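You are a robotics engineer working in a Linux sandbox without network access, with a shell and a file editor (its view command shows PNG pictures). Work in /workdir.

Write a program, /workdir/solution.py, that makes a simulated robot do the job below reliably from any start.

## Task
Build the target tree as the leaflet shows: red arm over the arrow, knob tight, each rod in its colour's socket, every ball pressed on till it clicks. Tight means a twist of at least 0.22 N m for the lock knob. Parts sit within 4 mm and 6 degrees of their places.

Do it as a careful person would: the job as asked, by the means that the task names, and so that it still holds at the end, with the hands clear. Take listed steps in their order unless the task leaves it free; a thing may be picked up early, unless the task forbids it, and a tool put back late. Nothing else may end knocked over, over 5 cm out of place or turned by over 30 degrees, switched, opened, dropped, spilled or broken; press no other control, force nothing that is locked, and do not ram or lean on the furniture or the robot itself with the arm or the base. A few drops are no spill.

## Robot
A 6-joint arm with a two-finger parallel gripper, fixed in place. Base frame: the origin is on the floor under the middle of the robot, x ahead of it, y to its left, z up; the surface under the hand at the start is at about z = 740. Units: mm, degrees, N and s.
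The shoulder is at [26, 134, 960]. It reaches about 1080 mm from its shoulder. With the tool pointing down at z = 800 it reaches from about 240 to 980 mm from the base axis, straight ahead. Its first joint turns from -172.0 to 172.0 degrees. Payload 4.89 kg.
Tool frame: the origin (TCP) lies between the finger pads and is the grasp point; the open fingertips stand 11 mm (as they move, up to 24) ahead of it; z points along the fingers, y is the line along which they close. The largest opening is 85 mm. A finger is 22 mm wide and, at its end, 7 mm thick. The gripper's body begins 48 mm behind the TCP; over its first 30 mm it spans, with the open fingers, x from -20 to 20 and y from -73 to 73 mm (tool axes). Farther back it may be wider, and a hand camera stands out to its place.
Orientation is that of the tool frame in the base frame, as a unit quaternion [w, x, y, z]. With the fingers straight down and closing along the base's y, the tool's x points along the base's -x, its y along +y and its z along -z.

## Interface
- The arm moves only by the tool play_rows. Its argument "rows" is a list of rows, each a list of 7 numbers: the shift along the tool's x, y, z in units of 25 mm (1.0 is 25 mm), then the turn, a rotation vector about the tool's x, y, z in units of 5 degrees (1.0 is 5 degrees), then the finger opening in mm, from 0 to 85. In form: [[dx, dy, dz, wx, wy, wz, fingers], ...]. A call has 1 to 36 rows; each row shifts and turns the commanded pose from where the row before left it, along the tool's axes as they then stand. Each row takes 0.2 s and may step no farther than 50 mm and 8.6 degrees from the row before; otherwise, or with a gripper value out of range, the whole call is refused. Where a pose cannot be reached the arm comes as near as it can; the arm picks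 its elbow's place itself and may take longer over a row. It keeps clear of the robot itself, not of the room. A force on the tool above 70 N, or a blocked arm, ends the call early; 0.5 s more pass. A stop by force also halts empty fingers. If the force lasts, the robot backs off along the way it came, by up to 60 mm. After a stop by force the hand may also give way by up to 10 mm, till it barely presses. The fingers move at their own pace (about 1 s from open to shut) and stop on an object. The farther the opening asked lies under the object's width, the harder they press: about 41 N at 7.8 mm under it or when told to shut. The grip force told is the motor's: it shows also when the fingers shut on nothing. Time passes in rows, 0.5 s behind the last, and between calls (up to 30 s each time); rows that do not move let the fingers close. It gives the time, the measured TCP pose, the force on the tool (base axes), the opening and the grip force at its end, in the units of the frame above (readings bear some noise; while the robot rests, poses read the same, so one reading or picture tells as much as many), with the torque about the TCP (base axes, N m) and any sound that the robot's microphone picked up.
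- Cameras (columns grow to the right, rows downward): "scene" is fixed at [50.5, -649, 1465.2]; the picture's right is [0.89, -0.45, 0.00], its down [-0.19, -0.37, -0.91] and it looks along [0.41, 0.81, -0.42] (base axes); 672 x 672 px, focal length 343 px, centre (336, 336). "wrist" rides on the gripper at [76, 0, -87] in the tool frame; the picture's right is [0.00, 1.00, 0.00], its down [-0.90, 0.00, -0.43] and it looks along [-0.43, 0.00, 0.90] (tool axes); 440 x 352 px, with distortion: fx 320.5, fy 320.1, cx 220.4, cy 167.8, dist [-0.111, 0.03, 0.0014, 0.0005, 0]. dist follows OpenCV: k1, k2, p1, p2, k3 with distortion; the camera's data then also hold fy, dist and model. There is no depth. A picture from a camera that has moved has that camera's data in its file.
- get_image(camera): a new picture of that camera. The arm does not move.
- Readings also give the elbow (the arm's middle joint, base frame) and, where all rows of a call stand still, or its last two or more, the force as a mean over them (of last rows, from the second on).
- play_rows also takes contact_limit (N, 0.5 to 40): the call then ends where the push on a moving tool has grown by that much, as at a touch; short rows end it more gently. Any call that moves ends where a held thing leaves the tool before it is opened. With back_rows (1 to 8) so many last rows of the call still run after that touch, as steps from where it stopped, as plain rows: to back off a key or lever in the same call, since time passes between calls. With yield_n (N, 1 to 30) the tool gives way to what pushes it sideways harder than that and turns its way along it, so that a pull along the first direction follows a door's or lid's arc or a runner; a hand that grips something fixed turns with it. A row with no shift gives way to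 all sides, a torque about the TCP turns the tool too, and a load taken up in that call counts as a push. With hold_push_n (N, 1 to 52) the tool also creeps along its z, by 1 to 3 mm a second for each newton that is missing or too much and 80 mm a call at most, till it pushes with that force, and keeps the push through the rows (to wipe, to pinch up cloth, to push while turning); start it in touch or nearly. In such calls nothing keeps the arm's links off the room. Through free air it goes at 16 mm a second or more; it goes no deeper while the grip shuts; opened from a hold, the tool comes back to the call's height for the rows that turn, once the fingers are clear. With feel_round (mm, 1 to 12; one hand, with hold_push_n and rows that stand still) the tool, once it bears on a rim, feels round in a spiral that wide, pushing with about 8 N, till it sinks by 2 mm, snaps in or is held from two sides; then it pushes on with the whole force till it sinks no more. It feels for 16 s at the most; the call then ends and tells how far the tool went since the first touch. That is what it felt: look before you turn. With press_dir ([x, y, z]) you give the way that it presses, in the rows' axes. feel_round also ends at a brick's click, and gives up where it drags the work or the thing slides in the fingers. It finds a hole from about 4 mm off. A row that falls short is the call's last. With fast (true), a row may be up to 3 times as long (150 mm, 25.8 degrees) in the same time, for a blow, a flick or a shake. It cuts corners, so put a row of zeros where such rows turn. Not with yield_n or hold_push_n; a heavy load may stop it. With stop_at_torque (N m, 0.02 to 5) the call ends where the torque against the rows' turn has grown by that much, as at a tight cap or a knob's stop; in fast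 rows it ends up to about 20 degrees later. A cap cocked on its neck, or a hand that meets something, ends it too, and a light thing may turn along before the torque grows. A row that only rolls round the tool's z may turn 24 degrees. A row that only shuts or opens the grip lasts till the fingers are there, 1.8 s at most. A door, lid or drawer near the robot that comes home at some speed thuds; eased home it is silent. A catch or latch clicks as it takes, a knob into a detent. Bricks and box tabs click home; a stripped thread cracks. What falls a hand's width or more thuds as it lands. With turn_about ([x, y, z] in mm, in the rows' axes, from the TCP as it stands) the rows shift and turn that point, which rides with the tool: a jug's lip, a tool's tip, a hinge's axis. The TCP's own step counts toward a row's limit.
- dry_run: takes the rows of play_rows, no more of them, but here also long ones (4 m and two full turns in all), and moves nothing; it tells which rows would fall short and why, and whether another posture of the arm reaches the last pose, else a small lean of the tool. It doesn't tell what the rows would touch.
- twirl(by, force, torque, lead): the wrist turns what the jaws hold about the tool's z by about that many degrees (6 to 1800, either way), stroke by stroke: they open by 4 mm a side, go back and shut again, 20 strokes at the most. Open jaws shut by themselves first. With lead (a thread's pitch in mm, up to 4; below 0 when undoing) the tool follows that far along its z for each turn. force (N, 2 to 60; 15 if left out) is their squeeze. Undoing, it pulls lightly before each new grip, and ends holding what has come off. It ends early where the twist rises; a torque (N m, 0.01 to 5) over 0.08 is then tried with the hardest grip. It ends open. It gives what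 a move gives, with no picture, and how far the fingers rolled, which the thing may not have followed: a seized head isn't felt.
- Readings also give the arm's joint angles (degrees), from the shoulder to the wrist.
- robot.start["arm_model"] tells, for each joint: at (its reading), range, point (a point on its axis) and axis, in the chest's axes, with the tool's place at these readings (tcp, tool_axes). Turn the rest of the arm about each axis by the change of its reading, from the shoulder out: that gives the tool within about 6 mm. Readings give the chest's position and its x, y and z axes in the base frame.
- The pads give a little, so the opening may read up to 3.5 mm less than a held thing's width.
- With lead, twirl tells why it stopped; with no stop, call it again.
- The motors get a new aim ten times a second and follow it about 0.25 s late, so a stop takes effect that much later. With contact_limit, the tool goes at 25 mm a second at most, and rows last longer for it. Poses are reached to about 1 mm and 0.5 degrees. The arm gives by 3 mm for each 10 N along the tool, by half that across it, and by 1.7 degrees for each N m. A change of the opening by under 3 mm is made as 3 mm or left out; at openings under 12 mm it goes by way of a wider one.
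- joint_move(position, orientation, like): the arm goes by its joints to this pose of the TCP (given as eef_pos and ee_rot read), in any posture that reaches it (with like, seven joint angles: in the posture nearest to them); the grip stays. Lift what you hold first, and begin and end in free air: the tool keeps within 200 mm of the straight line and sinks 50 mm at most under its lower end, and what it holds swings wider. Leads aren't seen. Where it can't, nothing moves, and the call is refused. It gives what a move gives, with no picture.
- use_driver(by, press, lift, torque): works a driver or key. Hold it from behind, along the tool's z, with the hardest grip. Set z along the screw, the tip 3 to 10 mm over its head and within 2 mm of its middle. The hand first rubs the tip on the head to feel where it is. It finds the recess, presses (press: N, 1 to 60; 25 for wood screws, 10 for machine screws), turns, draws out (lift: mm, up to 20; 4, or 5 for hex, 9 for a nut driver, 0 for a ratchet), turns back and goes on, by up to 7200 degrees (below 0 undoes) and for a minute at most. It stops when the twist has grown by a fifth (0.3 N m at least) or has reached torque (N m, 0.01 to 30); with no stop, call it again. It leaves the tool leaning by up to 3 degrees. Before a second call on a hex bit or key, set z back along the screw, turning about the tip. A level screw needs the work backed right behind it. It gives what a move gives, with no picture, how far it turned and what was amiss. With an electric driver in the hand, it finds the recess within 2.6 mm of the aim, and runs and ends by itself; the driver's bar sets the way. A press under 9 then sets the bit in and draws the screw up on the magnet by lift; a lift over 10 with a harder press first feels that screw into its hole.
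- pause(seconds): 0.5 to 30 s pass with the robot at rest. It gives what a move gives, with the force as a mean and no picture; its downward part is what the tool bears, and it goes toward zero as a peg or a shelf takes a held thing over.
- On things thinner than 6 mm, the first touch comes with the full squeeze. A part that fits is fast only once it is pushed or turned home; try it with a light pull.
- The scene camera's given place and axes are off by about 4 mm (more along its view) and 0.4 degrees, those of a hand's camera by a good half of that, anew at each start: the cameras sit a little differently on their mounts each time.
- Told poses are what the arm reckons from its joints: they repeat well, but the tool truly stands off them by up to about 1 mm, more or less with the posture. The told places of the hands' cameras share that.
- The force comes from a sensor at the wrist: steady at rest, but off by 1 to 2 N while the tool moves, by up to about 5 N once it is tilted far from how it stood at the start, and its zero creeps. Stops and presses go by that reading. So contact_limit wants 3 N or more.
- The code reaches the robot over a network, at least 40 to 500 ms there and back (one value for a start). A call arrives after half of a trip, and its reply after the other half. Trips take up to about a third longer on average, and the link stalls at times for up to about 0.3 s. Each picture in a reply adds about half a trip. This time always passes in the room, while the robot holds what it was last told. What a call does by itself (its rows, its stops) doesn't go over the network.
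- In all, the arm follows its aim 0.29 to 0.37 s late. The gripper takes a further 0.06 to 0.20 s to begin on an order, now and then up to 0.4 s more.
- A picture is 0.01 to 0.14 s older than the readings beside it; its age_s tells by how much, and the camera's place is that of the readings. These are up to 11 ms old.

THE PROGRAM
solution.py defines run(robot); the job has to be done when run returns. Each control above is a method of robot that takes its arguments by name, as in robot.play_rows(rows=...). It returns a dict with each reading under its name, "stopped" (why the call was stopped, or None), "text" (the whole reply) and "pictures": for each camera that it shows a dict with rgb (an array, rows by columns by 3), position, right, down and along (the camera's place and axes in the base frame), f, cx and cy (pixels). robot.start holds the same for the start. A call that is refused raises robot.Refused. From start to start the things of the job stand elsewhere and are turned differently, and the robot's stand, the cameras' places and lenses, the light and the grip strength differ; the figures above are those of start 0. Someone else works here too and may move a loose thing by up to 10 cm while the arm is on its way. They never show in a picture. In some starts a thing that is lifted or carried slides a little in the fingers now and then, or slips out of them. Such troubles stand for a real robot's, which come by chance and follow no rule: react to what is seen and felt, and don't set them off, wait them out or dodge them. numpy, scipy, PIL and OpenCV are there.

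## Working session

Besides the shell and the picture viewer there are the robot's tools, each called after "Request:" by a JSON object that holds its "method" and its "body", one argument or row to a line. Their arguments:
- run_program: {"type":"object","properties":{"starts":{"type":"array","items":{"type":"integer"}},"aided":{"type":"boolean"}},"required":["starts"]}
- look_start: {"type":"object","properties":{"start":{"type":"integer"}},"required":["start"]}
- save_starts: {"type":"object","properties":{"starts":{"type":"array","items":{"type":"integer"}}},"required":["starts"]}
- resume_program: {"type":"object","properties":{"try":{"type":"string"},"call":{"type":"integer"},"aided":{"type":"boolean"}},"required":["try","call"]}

Start 0 reads:
clock: 0.0
eef_pos: [545.7, 260.7, 1071.5]
ee_rot: [0.0, 0.0, 1.0, 0.0]
ft_force: [0.0, 0.0, 0.0]
wrist_torque: [0.0, 0.0, 0.0]
opening: 85.2
grip_force: 0.0
joint angles: [14.2, 6.6, 0.0, 93.5, 100.1, 90.0, 14.1]
elbow: [104.9, 18.9, 1382.0]
chest position: [-0.1, 0.0, 960.1]
chest axes: [[1.0, 0.0, 0.0], [0.0, 1.0, 0.0], [0.0, 0.0, 1.0]]
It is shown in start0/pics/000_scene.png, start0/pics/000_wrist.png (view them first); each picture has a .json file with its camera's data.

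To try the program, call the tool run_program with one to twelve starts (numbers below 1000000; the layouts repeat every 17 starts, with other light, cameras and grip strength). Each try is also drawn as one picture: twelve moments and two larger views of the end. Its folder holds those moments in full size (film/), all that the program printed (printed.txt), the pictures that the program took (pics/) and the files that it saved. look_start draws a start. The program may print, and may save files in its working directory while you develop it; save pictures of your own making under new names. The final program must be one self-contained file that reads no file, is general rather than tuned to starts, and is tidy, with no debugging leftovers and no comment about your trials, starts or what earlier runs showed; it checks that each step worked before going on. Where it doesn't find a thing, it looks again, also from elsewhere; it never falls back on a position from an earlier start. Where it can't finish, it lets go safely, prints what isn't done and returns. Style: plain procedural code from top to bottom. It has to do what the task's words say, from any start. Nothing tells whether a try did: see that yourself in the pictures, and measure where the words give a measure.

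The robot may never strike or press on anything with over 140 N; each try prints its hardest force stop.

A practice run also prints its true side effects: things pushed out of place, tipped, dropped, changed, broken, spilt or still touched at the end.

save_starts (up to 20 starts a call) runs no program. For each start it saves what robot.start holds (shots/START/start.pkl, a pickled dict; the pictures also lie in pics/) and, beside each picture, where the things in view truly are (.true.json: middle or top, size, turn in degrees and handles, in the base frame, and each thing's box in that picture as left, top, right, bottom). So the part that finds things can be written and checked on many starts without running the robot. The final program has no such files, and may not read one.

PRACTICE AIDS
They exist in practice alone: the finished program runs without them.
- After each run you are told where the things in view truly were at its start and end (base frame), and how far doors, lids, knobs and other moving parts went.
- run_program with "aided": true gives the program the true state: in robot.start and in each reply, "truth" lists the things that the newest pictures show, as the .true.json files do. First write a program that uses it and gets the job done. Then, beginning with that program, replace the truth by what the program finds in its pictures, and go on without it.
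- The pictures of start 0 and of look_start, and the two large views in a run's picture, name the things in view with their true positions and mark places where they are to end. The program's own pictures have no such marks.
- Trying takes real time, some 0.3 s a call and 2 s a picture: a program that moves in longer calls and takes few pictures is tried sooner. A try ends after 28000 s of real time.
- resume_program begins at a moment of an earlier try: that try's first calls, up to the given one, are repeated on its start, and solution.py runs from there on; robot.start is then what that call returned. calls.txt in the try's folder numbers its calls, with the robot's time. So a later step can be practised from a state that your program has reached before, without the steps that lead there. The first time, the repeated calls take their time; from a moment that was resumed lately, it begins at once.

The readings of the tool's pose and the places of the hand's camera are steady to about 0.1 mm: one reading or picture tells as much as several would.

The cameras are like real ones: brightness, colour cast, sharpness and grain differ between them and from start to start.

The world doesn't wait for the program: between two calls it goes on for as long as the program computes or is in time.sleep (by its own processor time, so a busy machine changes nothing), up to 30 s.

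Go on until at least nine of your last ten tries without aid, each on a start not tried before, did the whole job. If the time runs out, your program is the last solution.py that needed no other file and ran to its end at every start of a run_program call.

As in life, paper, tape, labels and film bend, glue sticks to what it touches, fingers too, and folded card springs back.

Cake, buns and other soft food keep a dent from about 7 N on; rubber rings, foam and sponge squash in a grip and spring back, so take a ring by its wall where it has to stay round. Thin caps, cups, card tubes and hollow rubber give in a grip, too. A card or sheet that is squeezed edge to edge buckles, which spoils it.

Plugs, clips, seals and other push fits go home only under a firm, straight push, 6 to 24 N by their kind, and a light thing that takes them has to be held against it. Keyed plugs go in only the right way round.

```bash
cd /workdir; ls -laR . | head -50; cat start0/pics/*.json; nproc; free -g; python3 -V; python3 -c "import cv2, scipy, numpy; print(cv2.__version__, scipy.__version__, numpy.__version__)"
```

```text
.:
total 16
drwxr-xr-x  4 agent agent 4096 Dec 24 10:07 .
drwxr-xr-x 22 root  root  4096 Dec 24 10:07 ..
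drwxr-xr-x  2 agent agent 4096 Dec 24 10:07 pics
drwxr-xr-x  3 agent agent 4096 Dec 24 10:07 start0

./pics:
total 8
drwxr-xr-x 2 agent agent 4096 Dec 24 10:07 .
drwxr-xr-x 4 agent agent 4096 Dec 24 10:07 ..

./start0:
total 12
drwxr-xr-x 3 agent agent 4096 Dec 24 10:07 .
drwxr-xr-x 4 agent agent 4096 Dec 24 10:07 ..
drwxr-xr-x 2 agent agent 4096 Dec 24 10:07 pics

./start0/pics:
total 856
drwxr-xr-x 2 agent agent   4096 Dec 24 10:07 .
drwxr-xr-x 3 agent agent   4096 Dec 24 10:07 ..
-rw-r--r-- 1 agent agent    195 Jan  1  1970 000_scene.json
-rw-r--r-- 1 agent agent 637538 Jan  1  1970 000_scene.png
-rw-r--r-- 1 agent agent    263 Jan  1  1970 000_wrist.json
-rw-r--r-- 1 agent agent 220413 Jan  1  1970 000_wrist.png
{"position": [50.5, -649.0, 1465.2], "right": [0.8908, -0.4544, 0.0], "down": [-0.1894, -0.3714, -0.9089], "along": [0.413, 0.8097, -0.4169], "f": 343.0, "cx": 336.0, "cy": 336.0, "age_s": 0.055}{"position": [469.9, 260.7, 1158.7], "right": [-0.0008, 1.0, 0.0008], "down": [0.9028, 0.0004, 0.43], "along": [0.43, 0.001, -0.9028], "f": 320.5, "cx": 220.4, "cy": 167.8, "fy": 320.1, "dist": [-0.111, 0.03, 0.0014, 0.0005, 0], "model": "radial", "age_s": 0.038}2
               total        used        free      shared  buff/cache   available
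Mem:               3           0           3           0           0           3
Swap:              0           0           0
Python 3.13.15
4.12.0 1.16.1 2.3.5
```

View /workdir/start0/pics/000_scene.png

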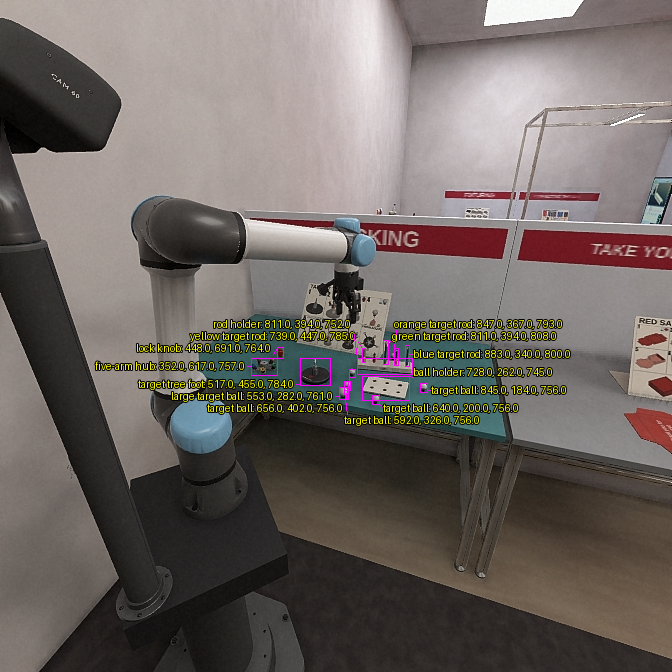

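View /workdir/start0/pics/000_wrist.png

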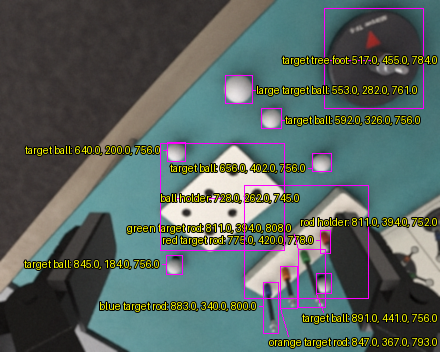

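Request:
{"method": "save_starts", "body": {
  "starts": [0,1,2,3,4,5,6,7,8,9,10,11,12,13,14,15,16]
}}

```text
shots/0: start.pkl, pics/000_scene.true.json, pics/000_wrist.true.json
shots/1: start.pkl, pics/000_scene.true.json, pics/000_wrist.true.json
shots/2: start.pkl, pics/000_scene.true.json, pics/000_wrist.true.json
shots/3: start.pkl, pics/000_scene.true.json, pics/000_wrist.true.json
shots/4: start.pkl, pics/000_scene.true.json, pics/000_wrist.true.json
shots/5: start.pkl, pics/000_scene.true.json, pics/000_wrist.true.json
shots/6: start.pkl, pics/000_scene.true.json, pics/000_wrist.true.json
shots/7: start.pkl, pics/000_scene.true.json, pics/000_wrist.true.json
shots/8: start.pkl, pics/000_scene.true.json, pics/000_wrist.true.json
shots/9: start.pkl, pics/000_scene.true.json, pics/000_wrist.true.json
shots/10: start.pkl, pics/000_scene.true.json, pics/000_wrist.true.json
shots/11: start.pkl, pics/000_scene.true.json, pics/000_wrist.true.json
shots/12: start.pkl, pics/000_scene.true.json, pics/000_wrist.true.json
shots/13: start.pkl, pics/000_scene.true.json, pics/000_wrist.true.json
shots/14: start.pkl, pics/000_scene.true.json, pics/000_wrist.true.json
shots/15: start.pkl, pics/000_scene.true.json, pics/000_wrist.true.json
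shots/16: start.pkl, pics/000_scene.true.json, pics/000_wrist.true.json
```

```bash
cd /workdir; ls -R shots/0; python3 -c "
import pickle, json
d=pickle.load(open('shots/0/start.pkl','rb'))
for k,v in d.items():
    if k=='pictures':
        for c,p in v.items(): print(c,{a:(b if a!='rgb' else b.shape) for a,b in p.items()})
    else: print(k,v)
for t in json.load(open('shots/0/pics/000_scene.true.json')): print(t)
"; cat shots/0/pics/000_wrist.true.json
```

```text
shots/0:
pics
start.pkl

shots/0/pics:
000_scene.json
000_scene.png
000_scene.true.json
000_wrist.json
000_wrist.png
000_wrist.true.json
stopped None
text clock: 0.0
eef_pos: [545.7, 260.7, 1071.5]
ee_rot: [0.0, 0.0, 1.0, 0.0]
ft_force: [0.0, 0.0, 0.0]
wrist_torque: [0.0, 0.0, 0.0]
opening: 85.2
grip_force: 0.0
joint angles: [14.2, 6.6, 0.0, 93.5, 100.1, 90.0, 14.1]
elbow: [104.9, 18.9, 1382.0]
chest position: [-0.1, 0.0, 960.1]
chest axes: [[1.0, 0.0, 0.0], [0.0, 1.0, 0.0], [0.0, 0.0, 1.0]]
clock 0.0
eef_pos [545.7, 260.7, 1071.5]
ee_rot [0.0, 0.0, 1.0, 0.0]
ft_force [0.0, 0.0, 0.0]
wrist_torque [0.0, 0.0, 0.0]
opening 85.2
grip_force 0.0
joint angles [14.2, 6.6, 0.0, 93.5, 100.1, 90.0, 14.1]
elbow [104.9, 18.9, 1382.0]
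chest position [-0.1, 0.0, 960.1]
chest axes [[1.0, 0.0, 0.0], [0.0, 1.0, 0.0], [0.0, 0.0, 1.0]]
scene {'position': array([  50.5, -649. , 1465.2]), 'right': array([ 0.8908, -0.4544,  0.    ]), 'down': array([-0.1894, -0.3714, -0.9089]), 'along': array([ 0.413 ,  0.8097, -0.4169]), 'f': 343.0, 'cx': 336.0, 'cy': 336.0, 'age_s': 0.055, 'rgb': (672, 672, 3)}
wrist {'position': array([ 469.9,  260.7, 1158.7]), 'right': array([-8.e-04,  1.e+00,  8.e-04]), 'down': array([9.028e-01, 4.000e-04, 4.300e-01]), 'along': array([ 0.43  ,  0.001 , -0.9028]), 'f': 320.5, 'cx': 220.4, 'cy': 167.8, 'fy': 320.1, 'dist': array([-0.111 ,  0.03  ,  0.0014,  0.0005,  0.    ]), 'model': 'radial', 'age_s': 0.038, 'rgb': (352, 440, 3)}
arm_model {'at': [14.17, 6.57, 0.0, 93.51, 100.12, 90.02, 14.13], 'range': [[-170.0, 170.0], [-95.0, 112.0], [0.0, 0.0], [2.0, 164.0], [-66.0, 273.0], [-170.0, 170.0], [-175.0, 175.0]], 'point': [[60.0, 0.0, 0.0], [26.2, 133.8, 0.0], [26.2, 133.8, 0.0], [105.5, 18.7, 422.2], [479.7, 113.2, 353.6], [448.6, 236.3, 353.6], [545.6, 260.8, 253.6]], 'axis': [[0.0, 0.0, 1.0], [-0.2449, 0.9696, 0.0], [0.0, 0.0, 0.0], [-0.2449, 0.9696, 0.0], [0.2449, -0.9696, 0.0], [-0.9696, -0.2449, -0.0006], [0.0006, -0.0001, -1.0]], 'slides': [False, False, False, False, False, False, False], 'tcp': [545.7, 260.8, 111.6], 'tool_axes': [[-1.0, -0.0008, -0.0006], [-0.0008, 1.0, -0.0001], [0.0006, -0.0001, -1.0]]}
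time_s
things
{"time_s": 0.0, "things": [{"name": "target tree foot", "centre": [517.0, 455.0, 784.0], "size": [120.0, 120.0, 87.0], "yaw": -67.0, "tilt": 0, "foot_top_z": [740.0, 827.0], "box": [324, 8, 423, 108]}, {"name": "five-arm hub", "centre": [352.0, 617.0, 757.0], "size": [108.0, 104.0, 33.0], "yaw": -168.0, "tilt": 0, "foot_top_z": [740.0, 773.0]}, {"name": "red target rod", "centre": [775.0, 420.0, 778.0], "size": [14.0, 14.0, 68.0], "yaw": -37.0, "tilt": 0, "foot_top_z": [744.0, 812.0], "box": [320, 230, 330, 253]}, {"name": "blue target rod", "centre": [883.0, 340.0, 800.0], "size": [14.0, 14.0, 113.0], "yaw": -37.0, "tilt": 0, "foot_top_z": [744.0, 857.0], "box": [263, 282, 278, 333]}, {"name": "yellow target rod", "centre": [739.0, 447.0, 785.0], "size": [14.0, 14.0, 83.0], "yaw": -37.0, "tilt": 0, "foot_top_z": [744.0, 827.0]}, {"name": "green target rod", "centre": [811.0, 394.0, 808.0], "size": [14.0, 14.0, 128.0], "yaw": -37.0, "tilt": 0, "foot_top_z": [744.0, 872.0], "box": [298, 249, 325, 307]}, {"name": "orange target rod", "centre": [847.0, 367.0, 793.0], "size": [14.0, 14.0, 98.0], "yaw": -37.0, "tilt": 0, "foot_top_z": [744.0, 842.0], "box": [280, 266, 297, 308]}, {"name": "lock knob", "centre": [448.0, 691.0, 764.0], "size": [28.0, 28.0, 48.0], "yaw": -125.0, "tilt": 0, "foot_top_z": [740.0, 788.0]}, {"name": "target ball", "centre": [845.0, 184.0, 756.0], "size": [25.0, 25.0, 32.0], "yaw": 155.0, "tilt": 0, "foot_top_z": [740.0, 772.0], "box": [166, 255, 182, 274]}, {"name": "target ball", "centre": [656.0, 402.0, 756.0], "size": [25.0, 25.0, 32.0], "yaw": -158.0, "tilt": 0, "foot_top_z": [740.0, 772.0], "box": [312, 153, 331, 171]}, {"name": "target ball", "centre": [891.0, 441.0, 756.0], "size": [25.0, 25.0, 32.0], "yaw": 113.0, "tilt": 0, "foot_top_z":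 [740.0, 772.0], "box": [316, 273, 331, 293]}, {"name": "target ball", "centre": [640.0, 200.0, 756.0], "size": [25.0, 25.0, 32.0], "yaw": 88.0, "tilt": 0, "foot_top_z": [740.0, 772.0], "box": [167, 142, 185, 161]}, {"name": "target ball", "centre": [592.0, 326.0, 756.0], "size": [25.0, 25.0, 32.0], "yaw": -22.0, "tilt": 0, "foot_top_z": [740.0, 772.0], "box": [261, 108, 281, 128]}, {"name": "large target ball", "centre": [553.0, 282.0, 761.0], "size": [34.0, 34.0, 41.0], "yaw": -31.0, "tilt": 0, "foot_top_z": [740.0, 781.0], "box": [225, 75, 252, 103]}, {"name": "ball holder", "centre": [728.0, 262.0, 745.0], "size": [160.0, 110.0, 10.0], "yaw": -45.0, "tilt": 0, "foot_top_z": [740.0, 750.0], "box": [160, 143, 284, 250]}, {"name": "rod holder", "centre": [811.0, 394.0, 752.0], "size": [230.0, 60.0, 24.0], "yaw": -37.0, "tilt": 0, "foot_top_z": [740.0, 764.0], "box": [244, 185, 368, 298]}]}
```

```bash
cd /workdir; mkdir -p dev tmp; python3 -c "
import pickle, json
for s in range(17):
    d=pickle.load(open(f'shots/{s}/start.pkl','rb'))
    print('==',s,d['eef_pos'],d['ee_rot'],d['joint angles'],d['scene']['position'],d['scene']['along'],d['scene']['f'],d['wrist']['f'], d['wrist']['position'], d['chest position'])
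    for t in json.load(open(f'shots/{s}/pics/000_scene.true.json'))['things']: print('   ',t['name'],t['centre'],t['size'],t['yaw'],t['tilt'],t['foot_top_z'], 'box' in t)
" | head -120
python3 -c "
from PIL import Image
W=Image.new('RGB',(440*4,352*4))
for s in range(16):
    W.paste(Image.open(f'/workdir/shots/{s}/pics/000_wrist.png'),((s%4)*440,(s//4)*352))
W.save('/workdir/tmp/w.png')
W=Image.new('RGB',(672*3,672*2))
for s in range(6):
    W.paste(Image.open(f'/workdir/shots/{s}/pics/000_scene.png'),((s%3)*672,(s//3)*672))
W.save('/workdir/tmp/s.png')
"
```

```text
Traceback (most recent call last):
  File "<string>", line 5, in <module>
    print('==',s,d['eef_pos'],d['ee_rot'],d['joint angles'],d['scene']['position'],d['scene']['along'],d['scene']['f'],d['wrist']['f'], d['wrist']['position'], d['chest position'])
                                                            ~^^^^^^^^^
KeyError: 'scene'
```

View /workdir/tmp/w.png

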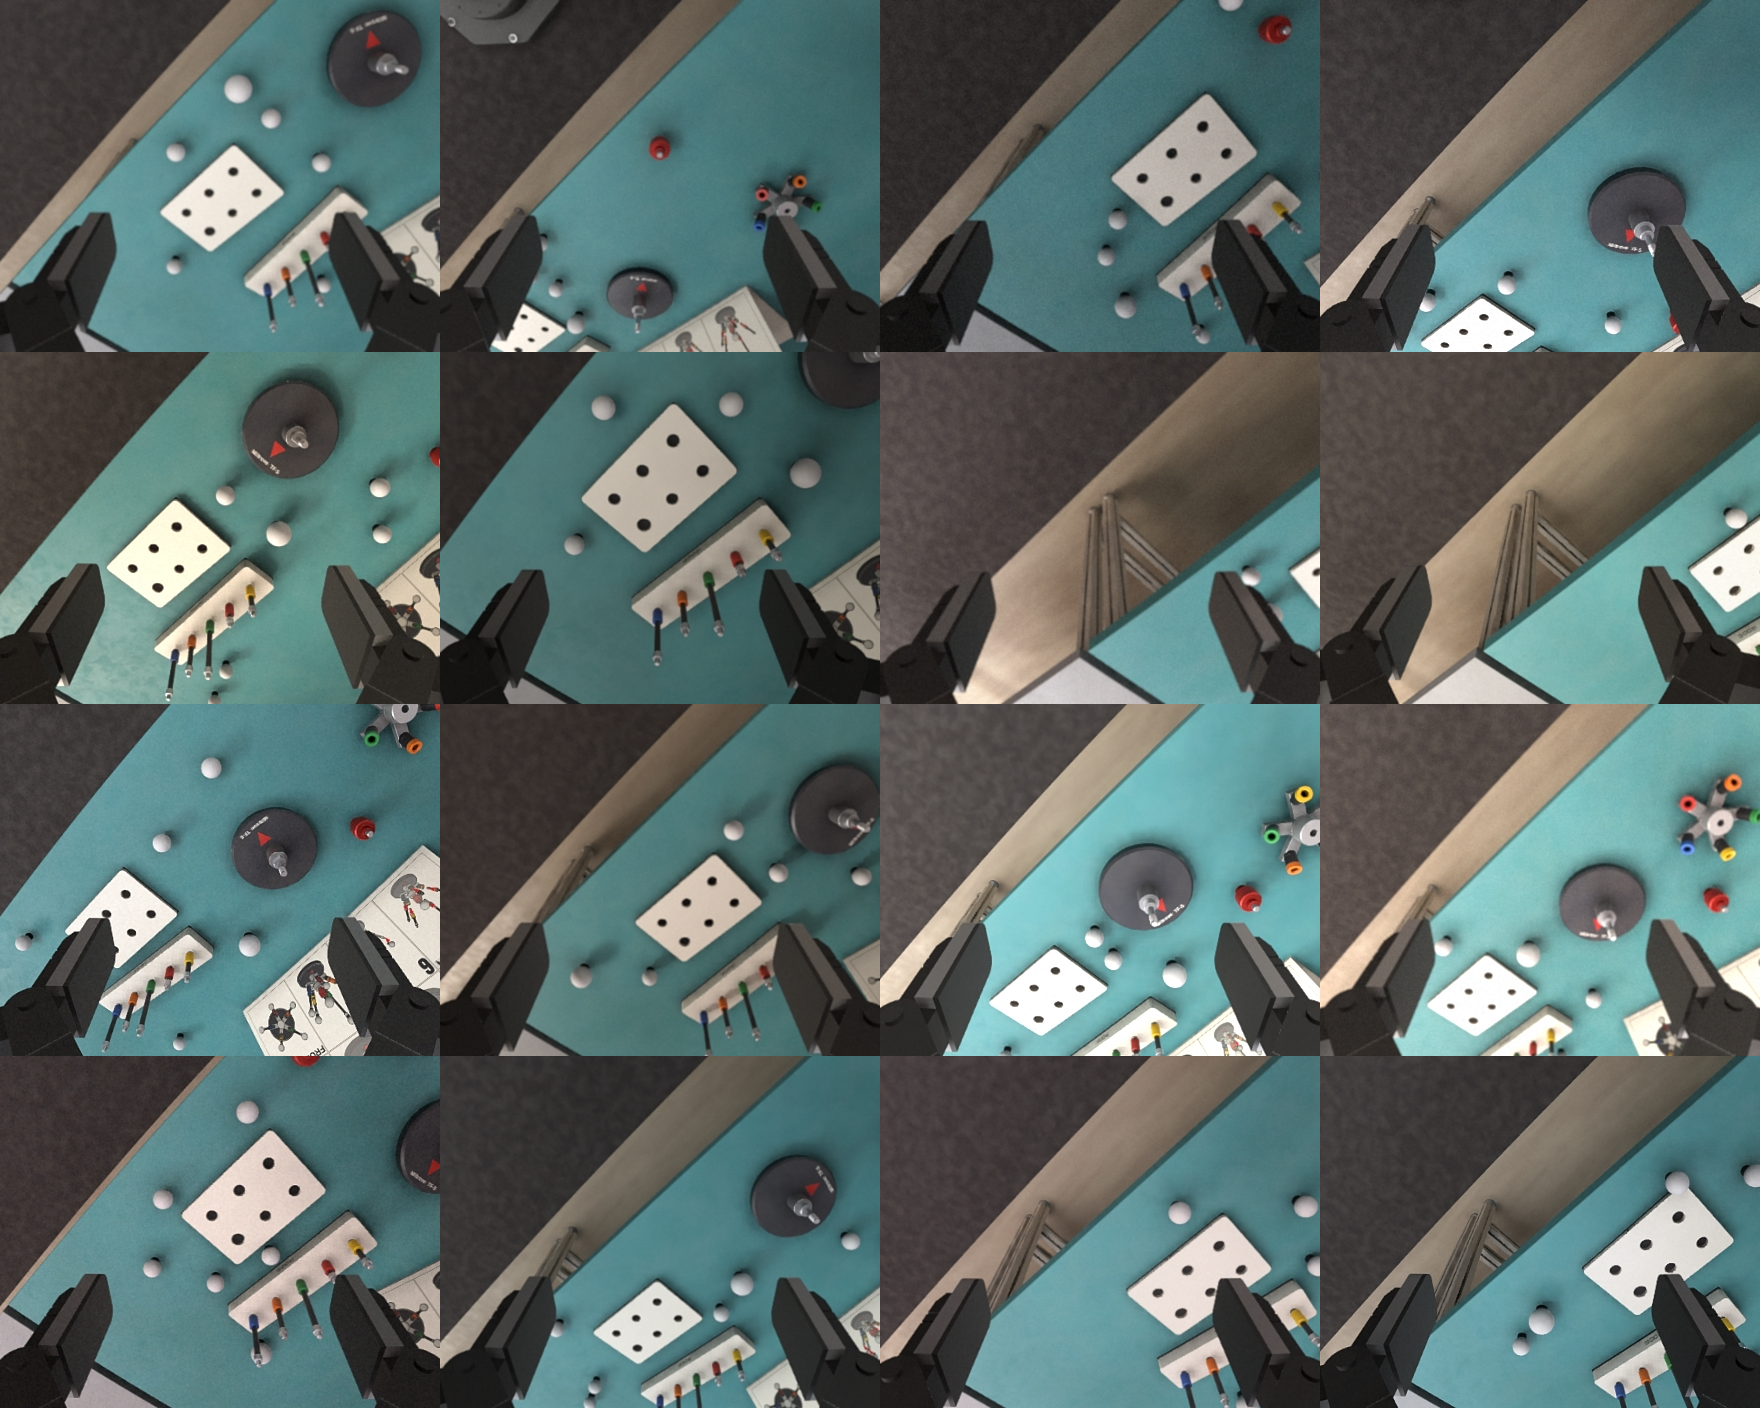

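View /workdir/tmp/s.png

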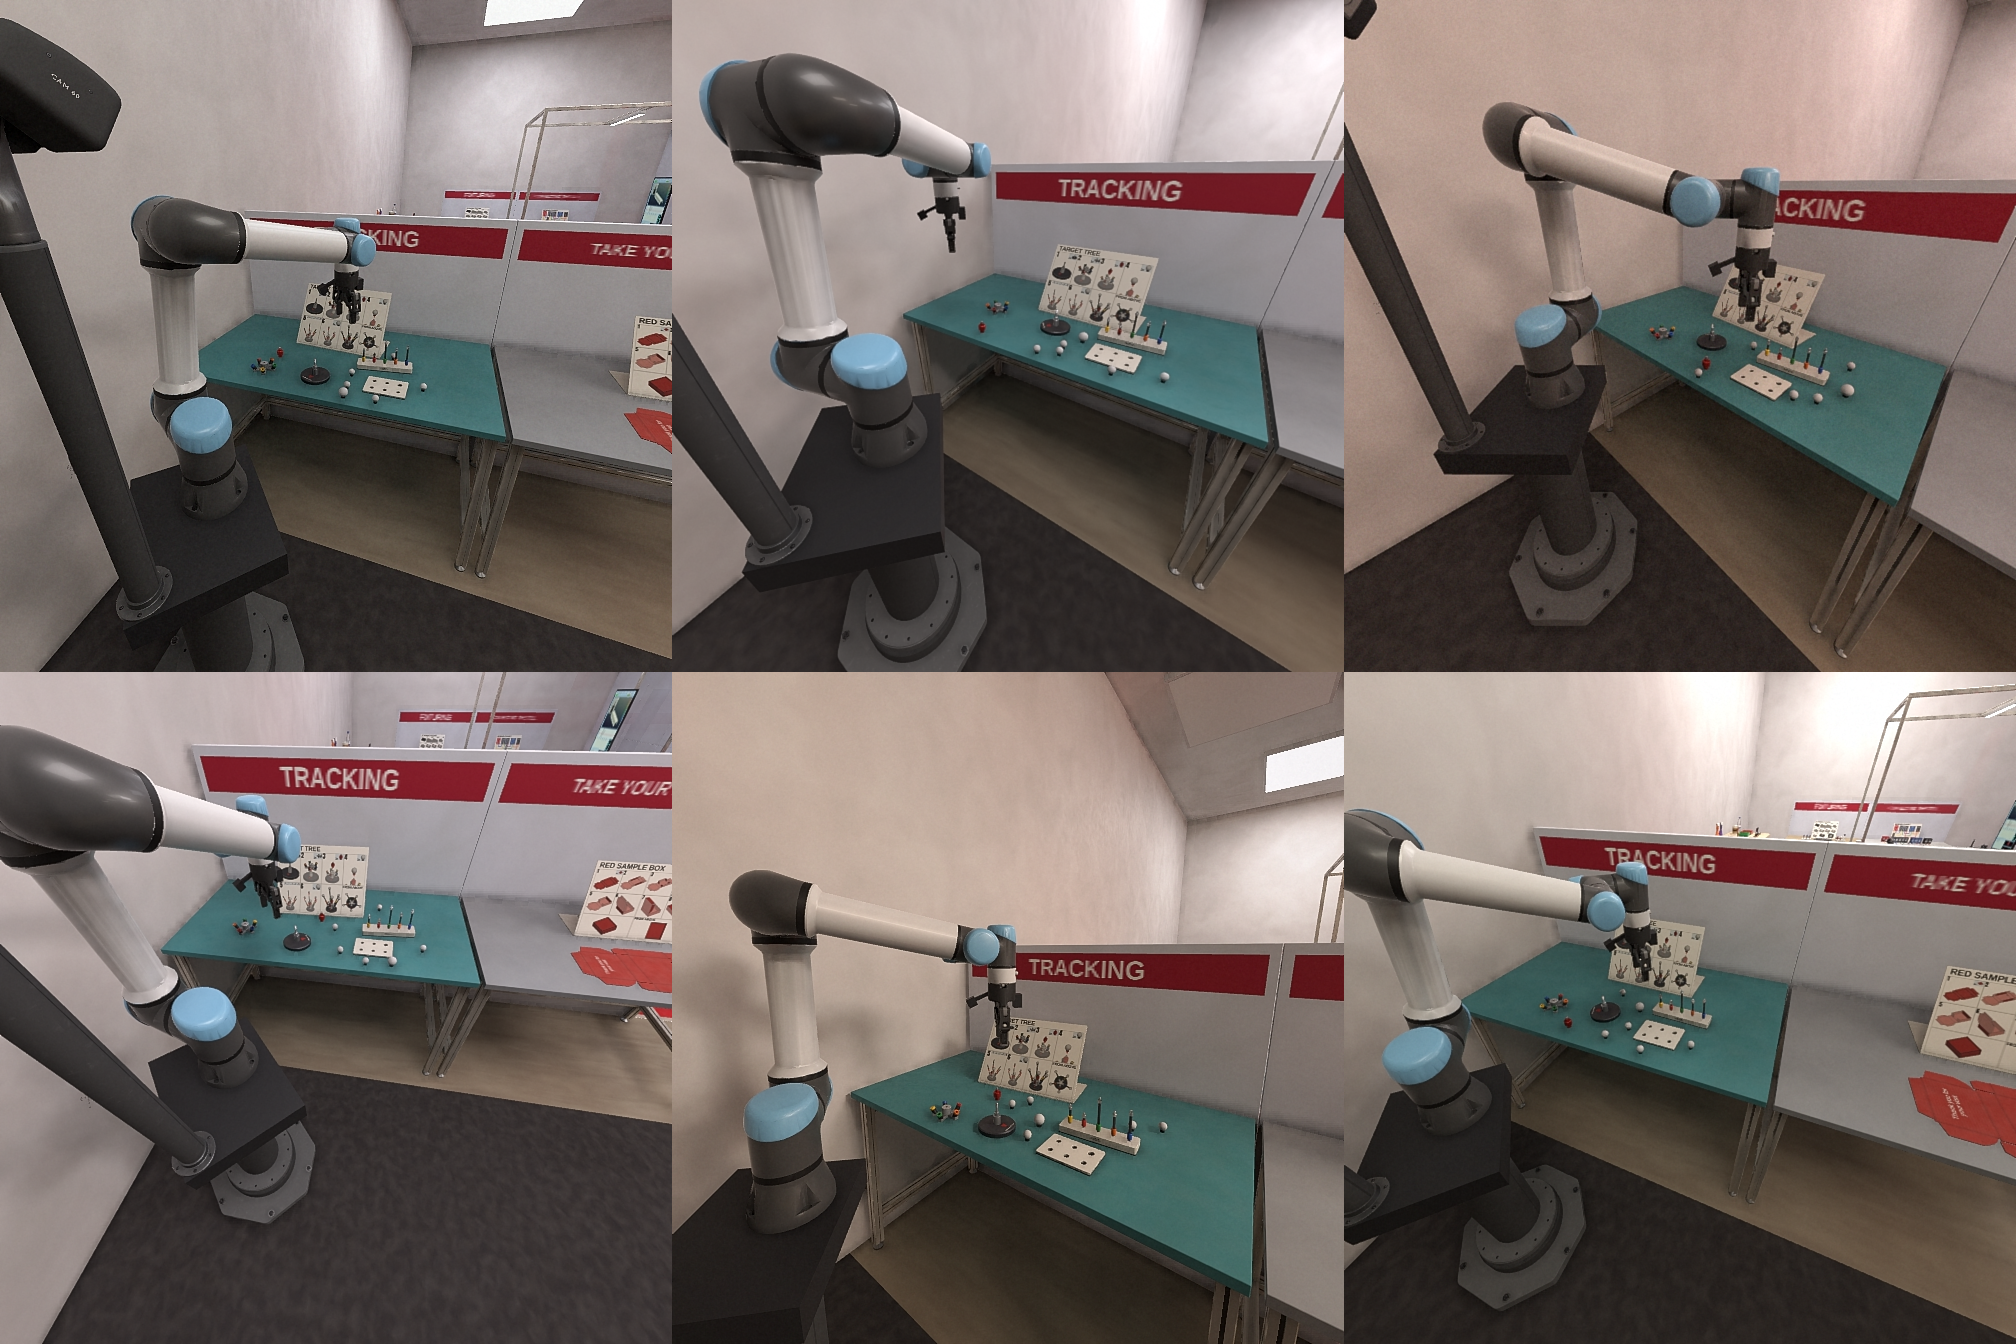

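```bash
cd /workdir; python3 -c "
import pickle, json
for s in range(17):
    d=pickle.load(open(f'shots/{s}/start.pkl','rb'))
    P=d['pictures']
    print('==',s,d['eef_pos'],d['ee_rot'],d['joint angles'],P['scene']['position'],P['scene']['f'],P['wrist']['f'],P['wrist']['dist'], P['wrist']['position']-d['eef_pos'], d['chest position'], d['arm_model']['point'][:2])
    print('  ', '; '.join(f\"{t['name'].replace('target ','')} {[int(x) for x in t['centre']]} {int(t['yaw'])}\" for t in json.load(open(f'shots/{s}/pics/000_scene.true.json'))['things']))
"
python3 -c "
import json
S=set()
for s in range(17):
    for t in json.load(open(f'/workdir/shots/{s}/pics/000_scene.true.json'))['things']: S.add((t['name'],tuple(t['size']),t['tilt']))
for x in sorted(S): print(x)
"
```

```text
== 0 [545.7, 260.7, 1071.5] [0.0, 0.0, 1.0, 0.0] [14.2, 6.6, 0.0, 93.5, 100.1, 90.0, 14.1] [  50.5 -649.  1465.2] 343.0 320.5 [-0.111   0.03    0.0014  0.0005  0.    ] [-75.8   0.   87.2] [-0.1, 0.0, 960.1] [[60.0, 0.0, 0.0], [26.2, 133.8, 0.0]]
   tree foot [517, 455, 784] -67; five-arm hub [352, 617, 757] -168; red rod [775, 420, 778] -37; blue rod [883, 340, 800] -37; yellow rod [739, 447, 785] -37; green rod [811, 394, 808] -37; orange rod [847, 367, 793] -37; lock knob [448, 691, 764] -125; ball [845, 184, 756] 155; ball [656, 402, 756] -158; ball [891, 441, 756] 113; ball [640, 200, 756] 88; ball [592, 326, 756] -22; large ball [553, 282, 761] -31; ball holder [728, 262, 745] -45; rod holder [811, 394, 752] -37
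== 1 [233.0, 538.4, 1078.2] [0.0, 0.0, 1.0, 0.0] [58.5, 8.4, 0.0, 90.5, 98.8, 90.0, 58.5] [ 220.2 -499.  1305.1] 300.4 320.5 [-0.111   0.03    0.0014  0.0005  0.    ] [-76.    0.1  87. ] [-0.0, 0.0, 960.1] [[60.0, 0.0, 0.0], [-57.6, 72.1, 0.0]]
   tree foot [609, 506, 784] -100; five-arm hub [413, 726, 757] -32; red rod [807, 372, 778] -41; blue rod [908, 282, 800] -41; yellow rod [773, 401, 785] -41; green rod [841, 342, 808] -41; orange rod [874, 312, 793] -41; lock knob [320, 542, 764] 108; ball [814, 118, 756] 175; ball [678, 183, 756] 61; ball [558, 320, 756] 73; ball [487, 349, 756] -101; ball [588, 360, 756] -120; large ball [673, 386, 761] -44
== 2 [560.0, 13.0, 1034.4] [-0.001, 0.0, 1.0, 0.0] [-14.0, 0.8, 0.0, 105.3, 105.9, 90.0, -14.0] [ 400.  -648.9 1305.1] 294.4 320.5 [-0.111   0.03    0.0014  0.0005  0.    ] [-75.3   0.2  87.2] [0.0, 0.0, 960.0] [[60.0, 0.0, 0.0], [93.4, 133.9, 0.0]]
   tree foot [525, 377, 784] 179; five-arm hub [327, 440, 757] -26; red rod [744, 220, 778] -38; blue rod [850, 137, 800] -38; yellow rod [708, 248, 785] -38; green rod [779, 192, 808] -38; orange rod [815, 165, 793] -38; lock knob [490, 200, 764] -113; ball [797, 20, 756] -136; ball [460, 148, 756] -33; ball [733, 35, 756] 121; ball [682, 332, 756] 80; ball [979, 190, 756] -137; large ball [896, 51, 761] -179; ball holder [658, 120, 745] -45; rod holder [779, 192, 752] -38
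== 3 [382.1, 331.2, 994.6] [-0.001, 0.0, 1.0, 0.001] [28.9, -2.8, 0.0, 115.0, 112.1, 89.9, 28.9] [  50.4 -499.3 1464.8] 285.9 320.5 [-0.111   0.03    0.0014  0.0005  0.    ] [-75.6  -0.1  87. ] [0.1, 0.0, 959.8] [[60.0, 0.0, 0.0], [-6.6, 120.8, 0.0]]
   tree foot [522, 447, 784] 77; five-arm hub [383, 674, 757] -56; blue rod [965, 223, 800] -40; yellow rod [826, 337, 785] -40; green rod [896, 280, 808] -40; orange rod [930, 251, 793] -40; lock knob [710, 539, 764] -131; ball [632, 284, 756] -90; ball [916, 92, 756] -5; ball [670, 166, 756] 148; ball [714, 437, 756] -113; large ball [749, 99, 761] 132
== 4 [512.4, 231.3, 1064.0] [0.001, -0.001, 1.0, 0.0] [11.8, 0.8, 0.0, 100.9, 101.8, 90.0, 11.7] [ 400.2 -648.8 1305.5] 331.7 320.5 [-0.111   0.03    0.0014  0.0005  0.    ] [-75.9   0.2  87.1] [-0.0, -0.0, 960.2] [[60.0, 0.0, 0.0], [31.7, 135.1, 0.0]]
   tree foot [507, 320, 784] 52; five-arm hub [350, 431, 757] 117; red rod [767, 249, 778] -41; blue rod [868, 160, 800] -41; yellow rod [733, 278, 785] -41; green rod [800, 219, 808] -41; orange rod [834, 190, 793] -41; lock knob [531, 525, 764] 46; ball [925, 246, 756] -81; ball [575, 445, 756] -113; ball [645, 464, 756] -101; ball [589, 241, 756] 63; ball [1015, 225, 756] -128; large ball [642, 314, 761] 47; ball holder [693, 156, 745] -45; rod holder [800, 219, 752] -41
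== 5 [608.7, 120.6, 1021.9] [0.0, 0.0, 1.0, 0.0] [-1.4, 9.6, 0.0, 97.5, 107.0, 90.0, -1.3] [ 400.4 -649.1 1464.9] 294.1 320.5 [-0.111   0.03    0.0014  0.0005  0.    ] [-75.9   0.3  87.1] [0.1, 0.1, 960.0] [[60.0, 0.0, 0.0], [63.3, 138.0, 0.0]]
   tree foot [505, 329, 784] -114; five-arm hub [326, 465, 757] 141; red rod [745, 218, 778] -47; blue rod [837, 119, 800] -47; yellow rod [714, 251, 785] -47; green rod [776, 185, 808] -47; orange rod [807, 152, 793] -47; lock knob [360, 305, 764] -147; ball [474, 187, 756] -14; ball [567, 63, 756] 168; ball [734, 14, 756] -63; ball [603, 427, 756] -132; ball [563, 198, 756] -67; large ball [637, 290, 761] -97; ball holder [658, 120, 745] -45; rod holder [776, 185, 752] -47
== 6 [524.0, -147.3, 1036.0] [0.0, 0.0, 1.0, 0.0] [-33.6, -1.3, 0.0, 107.1, 105.9, 90.0, -33.6] [  50.9  499.7 1319.9] 289.5 320.5 [-0.111   0.03    0.0014  0.0005  0.    ] [-75.7   0.   87.1] [0.1, 0.0, 960.0] [[60.0, 0.0, 0.0], [136.4, 114.9, 0.0]]
   tree foot [592, 467, 784] -54; five-arm hub [440, 683, 757] -157; red rod [793, 345, 778] -37; blue rod [901, 263, 800] -37; yellow rod [757, 372, 785] -37; green rod [829, 318, 808] -37; orange rod [865, 290, 793] -37; lock knob [526, 317, 764] -96; ball [713, 442, 756] -21; ball [709, 65, 756] -2; ball [422, 418, 756] 125; ball [896, 128, 756] -75; ball [567, 267, 756] -60; large ball [778, 110, 761] 157
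== 7 [538.1, -76.4, 1016.6] [-0.001, 0.0, 1.0, 0.0] [-25.1, -0.8, 0.0, 109.6, 108.7, 90.0, -25.1] [  50.6  649.3 1304.9] 257.6 320.5 [-0.111   0.03    0.0014  0.0005  0.    ] [-75.7   0.   87.3] [-0.1, 0.0, 960.0] [[60.0, 0.0, 0.0], [118.6, 124.9, 0.0]]
   tree foot [625, 486, 784] -145; five-arm hub [346, 502, 757] 66; red rod [817, 304, 778] -48; blue rod [908, 204, 800] -48; yellow rod [787, 337, 785] -48; green rod [847, 270, 808] -48; orange rod [877, 237, 793] -48; lock knob [541, 559, 764] -29; ball [990, 338, 756] -63; ball [414, 418, 756] -73; ball [625, 170, 756] 88; ball [609, 313, 756] 99; ball [559, 330, 756] 49; large ball [694, 318, 761] -61; ball holder [693, 226, 745] -45
== 8 [445.3, 421.4, 1077.2] [0.0, -0.001, 1.0, -0.001] [34.0, 9.2, 0.0, 89.7, 98.9, 90.1, 33.9] [ 400.5 -498.9 1320.3] 298.6 320.5 [-0.111   0.03    0.0014  0.0005  0.    ] [-75.6   0.1  86.7] [0.0, -0.1, 960.0] [[60.0, 0.0, 0.0], [-17.2, 114.4, 0.0]]
   tree foot [534, 497, 784] -49; five-arm hub [347, 640, 757] -169; red rod [735, 340, 778] -48; blue rod [826, 240, 800] -48; yellow rod [705, 373, 785] -48; green rod [765, 306, 808] -48; orange rod [795, 273, 793] -48; lock knob [497, 613, 764] -88; ball [800, 124, 756] -125; ball [936, 341, 756] 165; ball [519, 343, 756] 74; ball [692, 97, 756] 126; ball [421, 411, 756] 159; large ball [689, 468, 761] -142; ball holder [658, 262, 745] -45
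== 9 [543.3, 136.2, 1069.7] [0.0, 0.0, 1.0, 0.0] [0.2, -0.1, 0.0, 100.9, 100.7, 90.0, 0.2] [ 220.1 -499.2 1464.7] 277.0 320.5 [-0.111   0.03    0.0014  0.0005  0.    ] [-75.8   0.   87.3] [-0.1, -0.1, 960.0] [[60.0, 0.0, 0.0], [59.4, 138.0, 0.0]]
   tree foot [571, 364, 784] 148; five-arm hub [504, 551, 757] -52; red rod [821, 298, 778] -41; blue rod [924, 210, 800] -41; yellow rod [787, 327, 785] -41; green rod [855, 269, 808] -41; orange rod [889, 239, 793] -41; lock knob [438, 448, 764] 64; ball [662, 421, 756] 91; ball [847, 118, 756] -68; ball [657, 298, 756] 24; ball [695, 486, 756] 140; ball [596, 229, 756] -46; large ball [844, 7, 761] 142; ball holder [728, 191, 745] -45
== 10 [418.0, 275.9, 1024.3] [-0.001, -0.001, 1.0, 0.0] [20.3, -5.7, 0.0, 113.0, 107.2, 90.0, 20.3] [ 220.4 -498.9 1305. ] 349.2 320.5 [-0.111   0.03    0.0014  0.0005  0.    ] [-75.6  -0.1  87.2] [-0.0, 0.1, 960.0] [[60.0, 0.0, 0.0], [12.0, 129.4, 0.0]]
   tree foot [539, 332, 784] 134; five-arm hub [456, 524, 757] 151; red rod [808, 330, 778] -41; blue rod [910, 241, 800] -41; yellow rod [774, 360, 785] -41; green rod [842, 301, 808] -41; orange rod [876, 271, 793] -41; lock knob [546, 463, 764] 22; ball [749, 41, 756] 109; ball [873, 106, 756] -19; ball [1011, 229, 756] 48; ball [607, 267, 756] 18; ball [646, 293, 756] -43; large ball [671, 381, 761] -53; ball holder [728, 191, 745] -45
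== 11 [389.1, 290.6, 1039.9] [-0.001, -0.001, 1.0, 0.0] [23.6, -8.3, 0.0, 112.8, 104.5, 90.0, 23.6] [  50.3 -499.  1465. ] 319.1 320.5 [-0.111   0.03    0.0014  0.0005  0.    ] [-75.4  -0.5  87.2] [-0.0, -0.1, 960.2] [[60.0, 0.0, 0.0], [4.8, 126.5, 0.0]]
   tree foot [543, 376, 784] 82; five-arm hub [416, 502, 757] -26; red rod [818, 278, 778] -42; blue rod [918, 188, 800] -42; yellow rod [785, 308, 785] -42; green rod [852, 248, 808] -42; orange rod [885, 218, 793] -42; lock knob [531, 533, 764] 92; ball [717, 377, 756] -134; ball [610, 149, 756] 68; ball [743, 47, 756] -52; ball [876, 330, 756] 62; ball [980, 404, 756] -105; large ball [620, 273, 761] -56
== 12 [614.1, 186.3, 1048.9] [0.0, 0.0, 1.0, 0.0] [5.3, 11.7, 0.0, 90.8, 102.5, 90.0, 5.3] [  50.8  649.7 1464.7] 328.5 320.5 [-0.111   0.03    0.0014  0.0005  0.    ] [-75.8  -0.3  87.2] [-0.1, -0.0, 959.8] [[60.0, 0.0, 0.0], [47.2, 137.4, 0.0]]
   tree foot [615, 465, 784] 62; five-arm hub [456, 380, 757] -89; red rod [774, 329, 778] -45; blue rod [870, 233, 800] -45; yellow rod [742, 361, 785] -45; green rod [806, 297, 808] -45; orange rod [838, 265, 793] -45; lock knob [515, 275, 764] -32; ball [787, 89, 756] -107; ball [767, 253, 756] -142; ball [812, 177, 756] -90; ball [683, 112, 756] -127; ball [578, 215, 756] -175; large ball [949, 251, 761] 12; ball holder [693, 226, 745] -45; rod holder [806, 297, 752] -45
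== 13 [414.6, 214.9, 1076.1] [0.001, 0.0, 1.0, 0.0] [12.4, -13.0, 0.0, 111.2, 98.3, 90.0, 12.4] [ 220.5  499.8 1464.6] 313.4 320.5 [-0.111   0.03    0.0014  0.0005  0.    ] [-75.5   0.1  87. ] [0.2, 0.1, 960.1] [[60.0, 0.0, 0.0], [30.5, 134.8, 0.0]]
   tree foot [493, 399, 784] -139; five-arm hub [377, 564, 757] 121; red rod [802, 312, 778] -47; blue rod [895, 214, 800] -47; yellow rod [771, 345, 785] -47; green rod [833, 279, 808] -47; orange rod [864, 247, 793] -47; lock knob [561, 575, 764] 107; ball [557, 496, 756] 97; ball [877, 89, 756] -38; ball [928, 74, 756] -44; ball [692, 313, 756] 71; ball [729, 38, 756] 14; large ball [629, 338, 761] -150
== 14 [629.6, 63.4, 1006.6] [0.0, 0.0, 1.0, 0.0] [-7.2, 11.7, 0.0, 97.3, 109.1, 90.0, -7.2] [ 220.5  649.4 1464.7] 252.5 320.5 [-0.111   0.03    0.0014  0.0005  0.    ] [-75.8  -0.1  86.8] [0.0, 0.1, 960.0] [[60.0, 0.0, 0.0], [77.3, 136.9, 0.0]]
   tree foot [619, 513, 784] 64; five-arm hub [392, 585, 757] 21; blue rod [956, 187, 800] -50; yellow rod [840, 324, 785] -50; green rod [898, 255, 808] -50; orange rod [927, 221, 793] -50; lock knob [647, 371, 764] -20; ball [697, 152, 756] 35; ball [771, 340, 756] 80; ball [685, 415, 756] -28; ball [688, 300, 756] -48; ball [514, 432, 756] 123; large ball [1042, 304, 761] -66; ball holder [799, 191, 745] -45; rod holder [898, 255, 752] -50
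== 15 [559.1, 41.5, 996.8] [0.0, -0.001, 1.0, -0.001] [-10.7, 2.5, 0.0, 109.3, 111.8, 90.1, -10.8] [  51.   499.9 1304.8] 255.9 320.5 [-0.111   0.03    0.0014  0.0005  0.    ] [-75.7   0.1  87.3] [0.0, -0.1, 960.0] [[60.0, 0.0, 0.0], [85.7, 135.6, 0.0]]
   tree foot [687, 422, 784] 78; five-arm hub [451, 411, 757] -102; red rod [812, 254, 778] -45; blue rod [907, 158, 800] -45; yellow rod [781, 286, 785] -45; green rod [844, 222, 808] -45; orange rod [875, 190, 793] -45; lock knob [495, 524, 764] 116; ball [950, 336, 756] -16; ball [589, 188, 756] 61; ball [579, 276, 756] 58; ball [876, 372, 756] -74; ball [830, 13, 756] -86; large ball [779, 41, 761] 19; ball holder [689, 186, 745] -43; rod holder [844, 222, 752] -45
== 16 [423.5, 228.1, 992.8] [0.0, 0.0, 1.0, 0.0] [13.9, -7.6, 0.0, 119.5, 112.0, 90.0, 13.9] [  50.6 -649.4 1464.8] 316.6 320.5 [-0.111   0.03    0.0014  0.0005  0.    ] [-75.9   0.2  86.8] [0.0, 0.1, 960.1] [[60.0, 0.0, 0.0], [26.8, 133.9, 0.0]]
   tree foot [389, 409, 784] -59; five-arm hub [445, 568, 757] -143; red rod [707, 312, 778] -40; blue rod [810, 225, 800] -40; yellow rod [673, 341, 785] -40; green rod [742, 283, 808] -40; orange rod [776, 254, 793] -40; lock knob [561, 394, 764] 1; ball [589, 470, 756] -130; ball [728, 79, 756] 152; ball [491, 307, 756] 89; ball [773, 371, 756] -177; ball [556, 279, 756] 144; large ball [709, 462, 761] -113; ball holder [658, 191, 745] -45; rod holder [742, 283, 752] -40
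('ball holder', (160.0, 110.0, 10.0), 0)
('blue target rod', (14.0, 14.0, 113.0), 0)
('five-arm hub', (108.0, 104.0, 33.0), 0)
('green target rod', (14.0, 14.0, 128.0), 0)
('large target ball', (34.0, 34.0, 41.0), 0)
('lock knob', (28.0, 28.0, 48.0), 0)
('orange target rod', (14.0, 14.0, 98.0), 0)
('red target rod', (14.0, 14.0, 68.0), 0)
('rod holder', (230.0, 60.0, 24.0), 0)
('target ball', (25.0, 25.0, 32.0), 0)
('target tree foot', (120.0, 120.0, 87.0), 0)
('yellow target rod', (14.0, 14.0, 83.0), 0)
```

Request:
{"method": "look_start", "body": {
  "start": 4
}}

```text
clock: 0.0
eef_pos: [512.4, 231.3, 1064.0]
ee_rot: [0.001, -0.001, 1.0, 0.0]
ft_force: [0.0, 0.0, 0.0]
wrist_torque: [0.0, 0.0, 0.0]
opening: 85.2
grip_force: 0.0
joint angles: [11.8, 0.8, 0.0, 100.9, 101.8, 90.0, 11.7]
elbow: [63.9, 8.2, 1384.9]
chest position: [-0.0, -0.0, 960.2]
chest axes: [[1.0, 0.0, 0.0], [0.0, 1.0, 0.0], [0.0, 0.0, 1.0]]
pictures: runs/002_start4/pics/000_scene.png, runs/002_start4/pics/000_wrist.png
```

View /workdir/runs/002_start4/pics/000_scene.png

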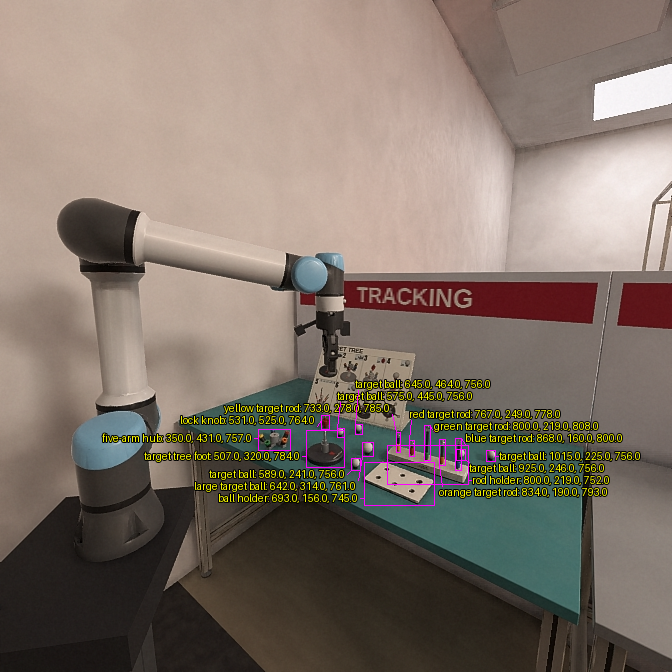

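```bash
cd /workdir; ls -R runs; python3 -c "
from PIL import Image
im=Image.open('shots/4/pics/000_scene.png').crop((230,320,510,520)).resize((1400,1000),Image.BICUBIC); im.save('tmp/a.png')
"
```

```text
runs:
002_start4

runs/002_start4:
pics

runs/002_start4/pics:
000_scene.json
000_scene.png
000_wrist.json
000_wrist.png
```

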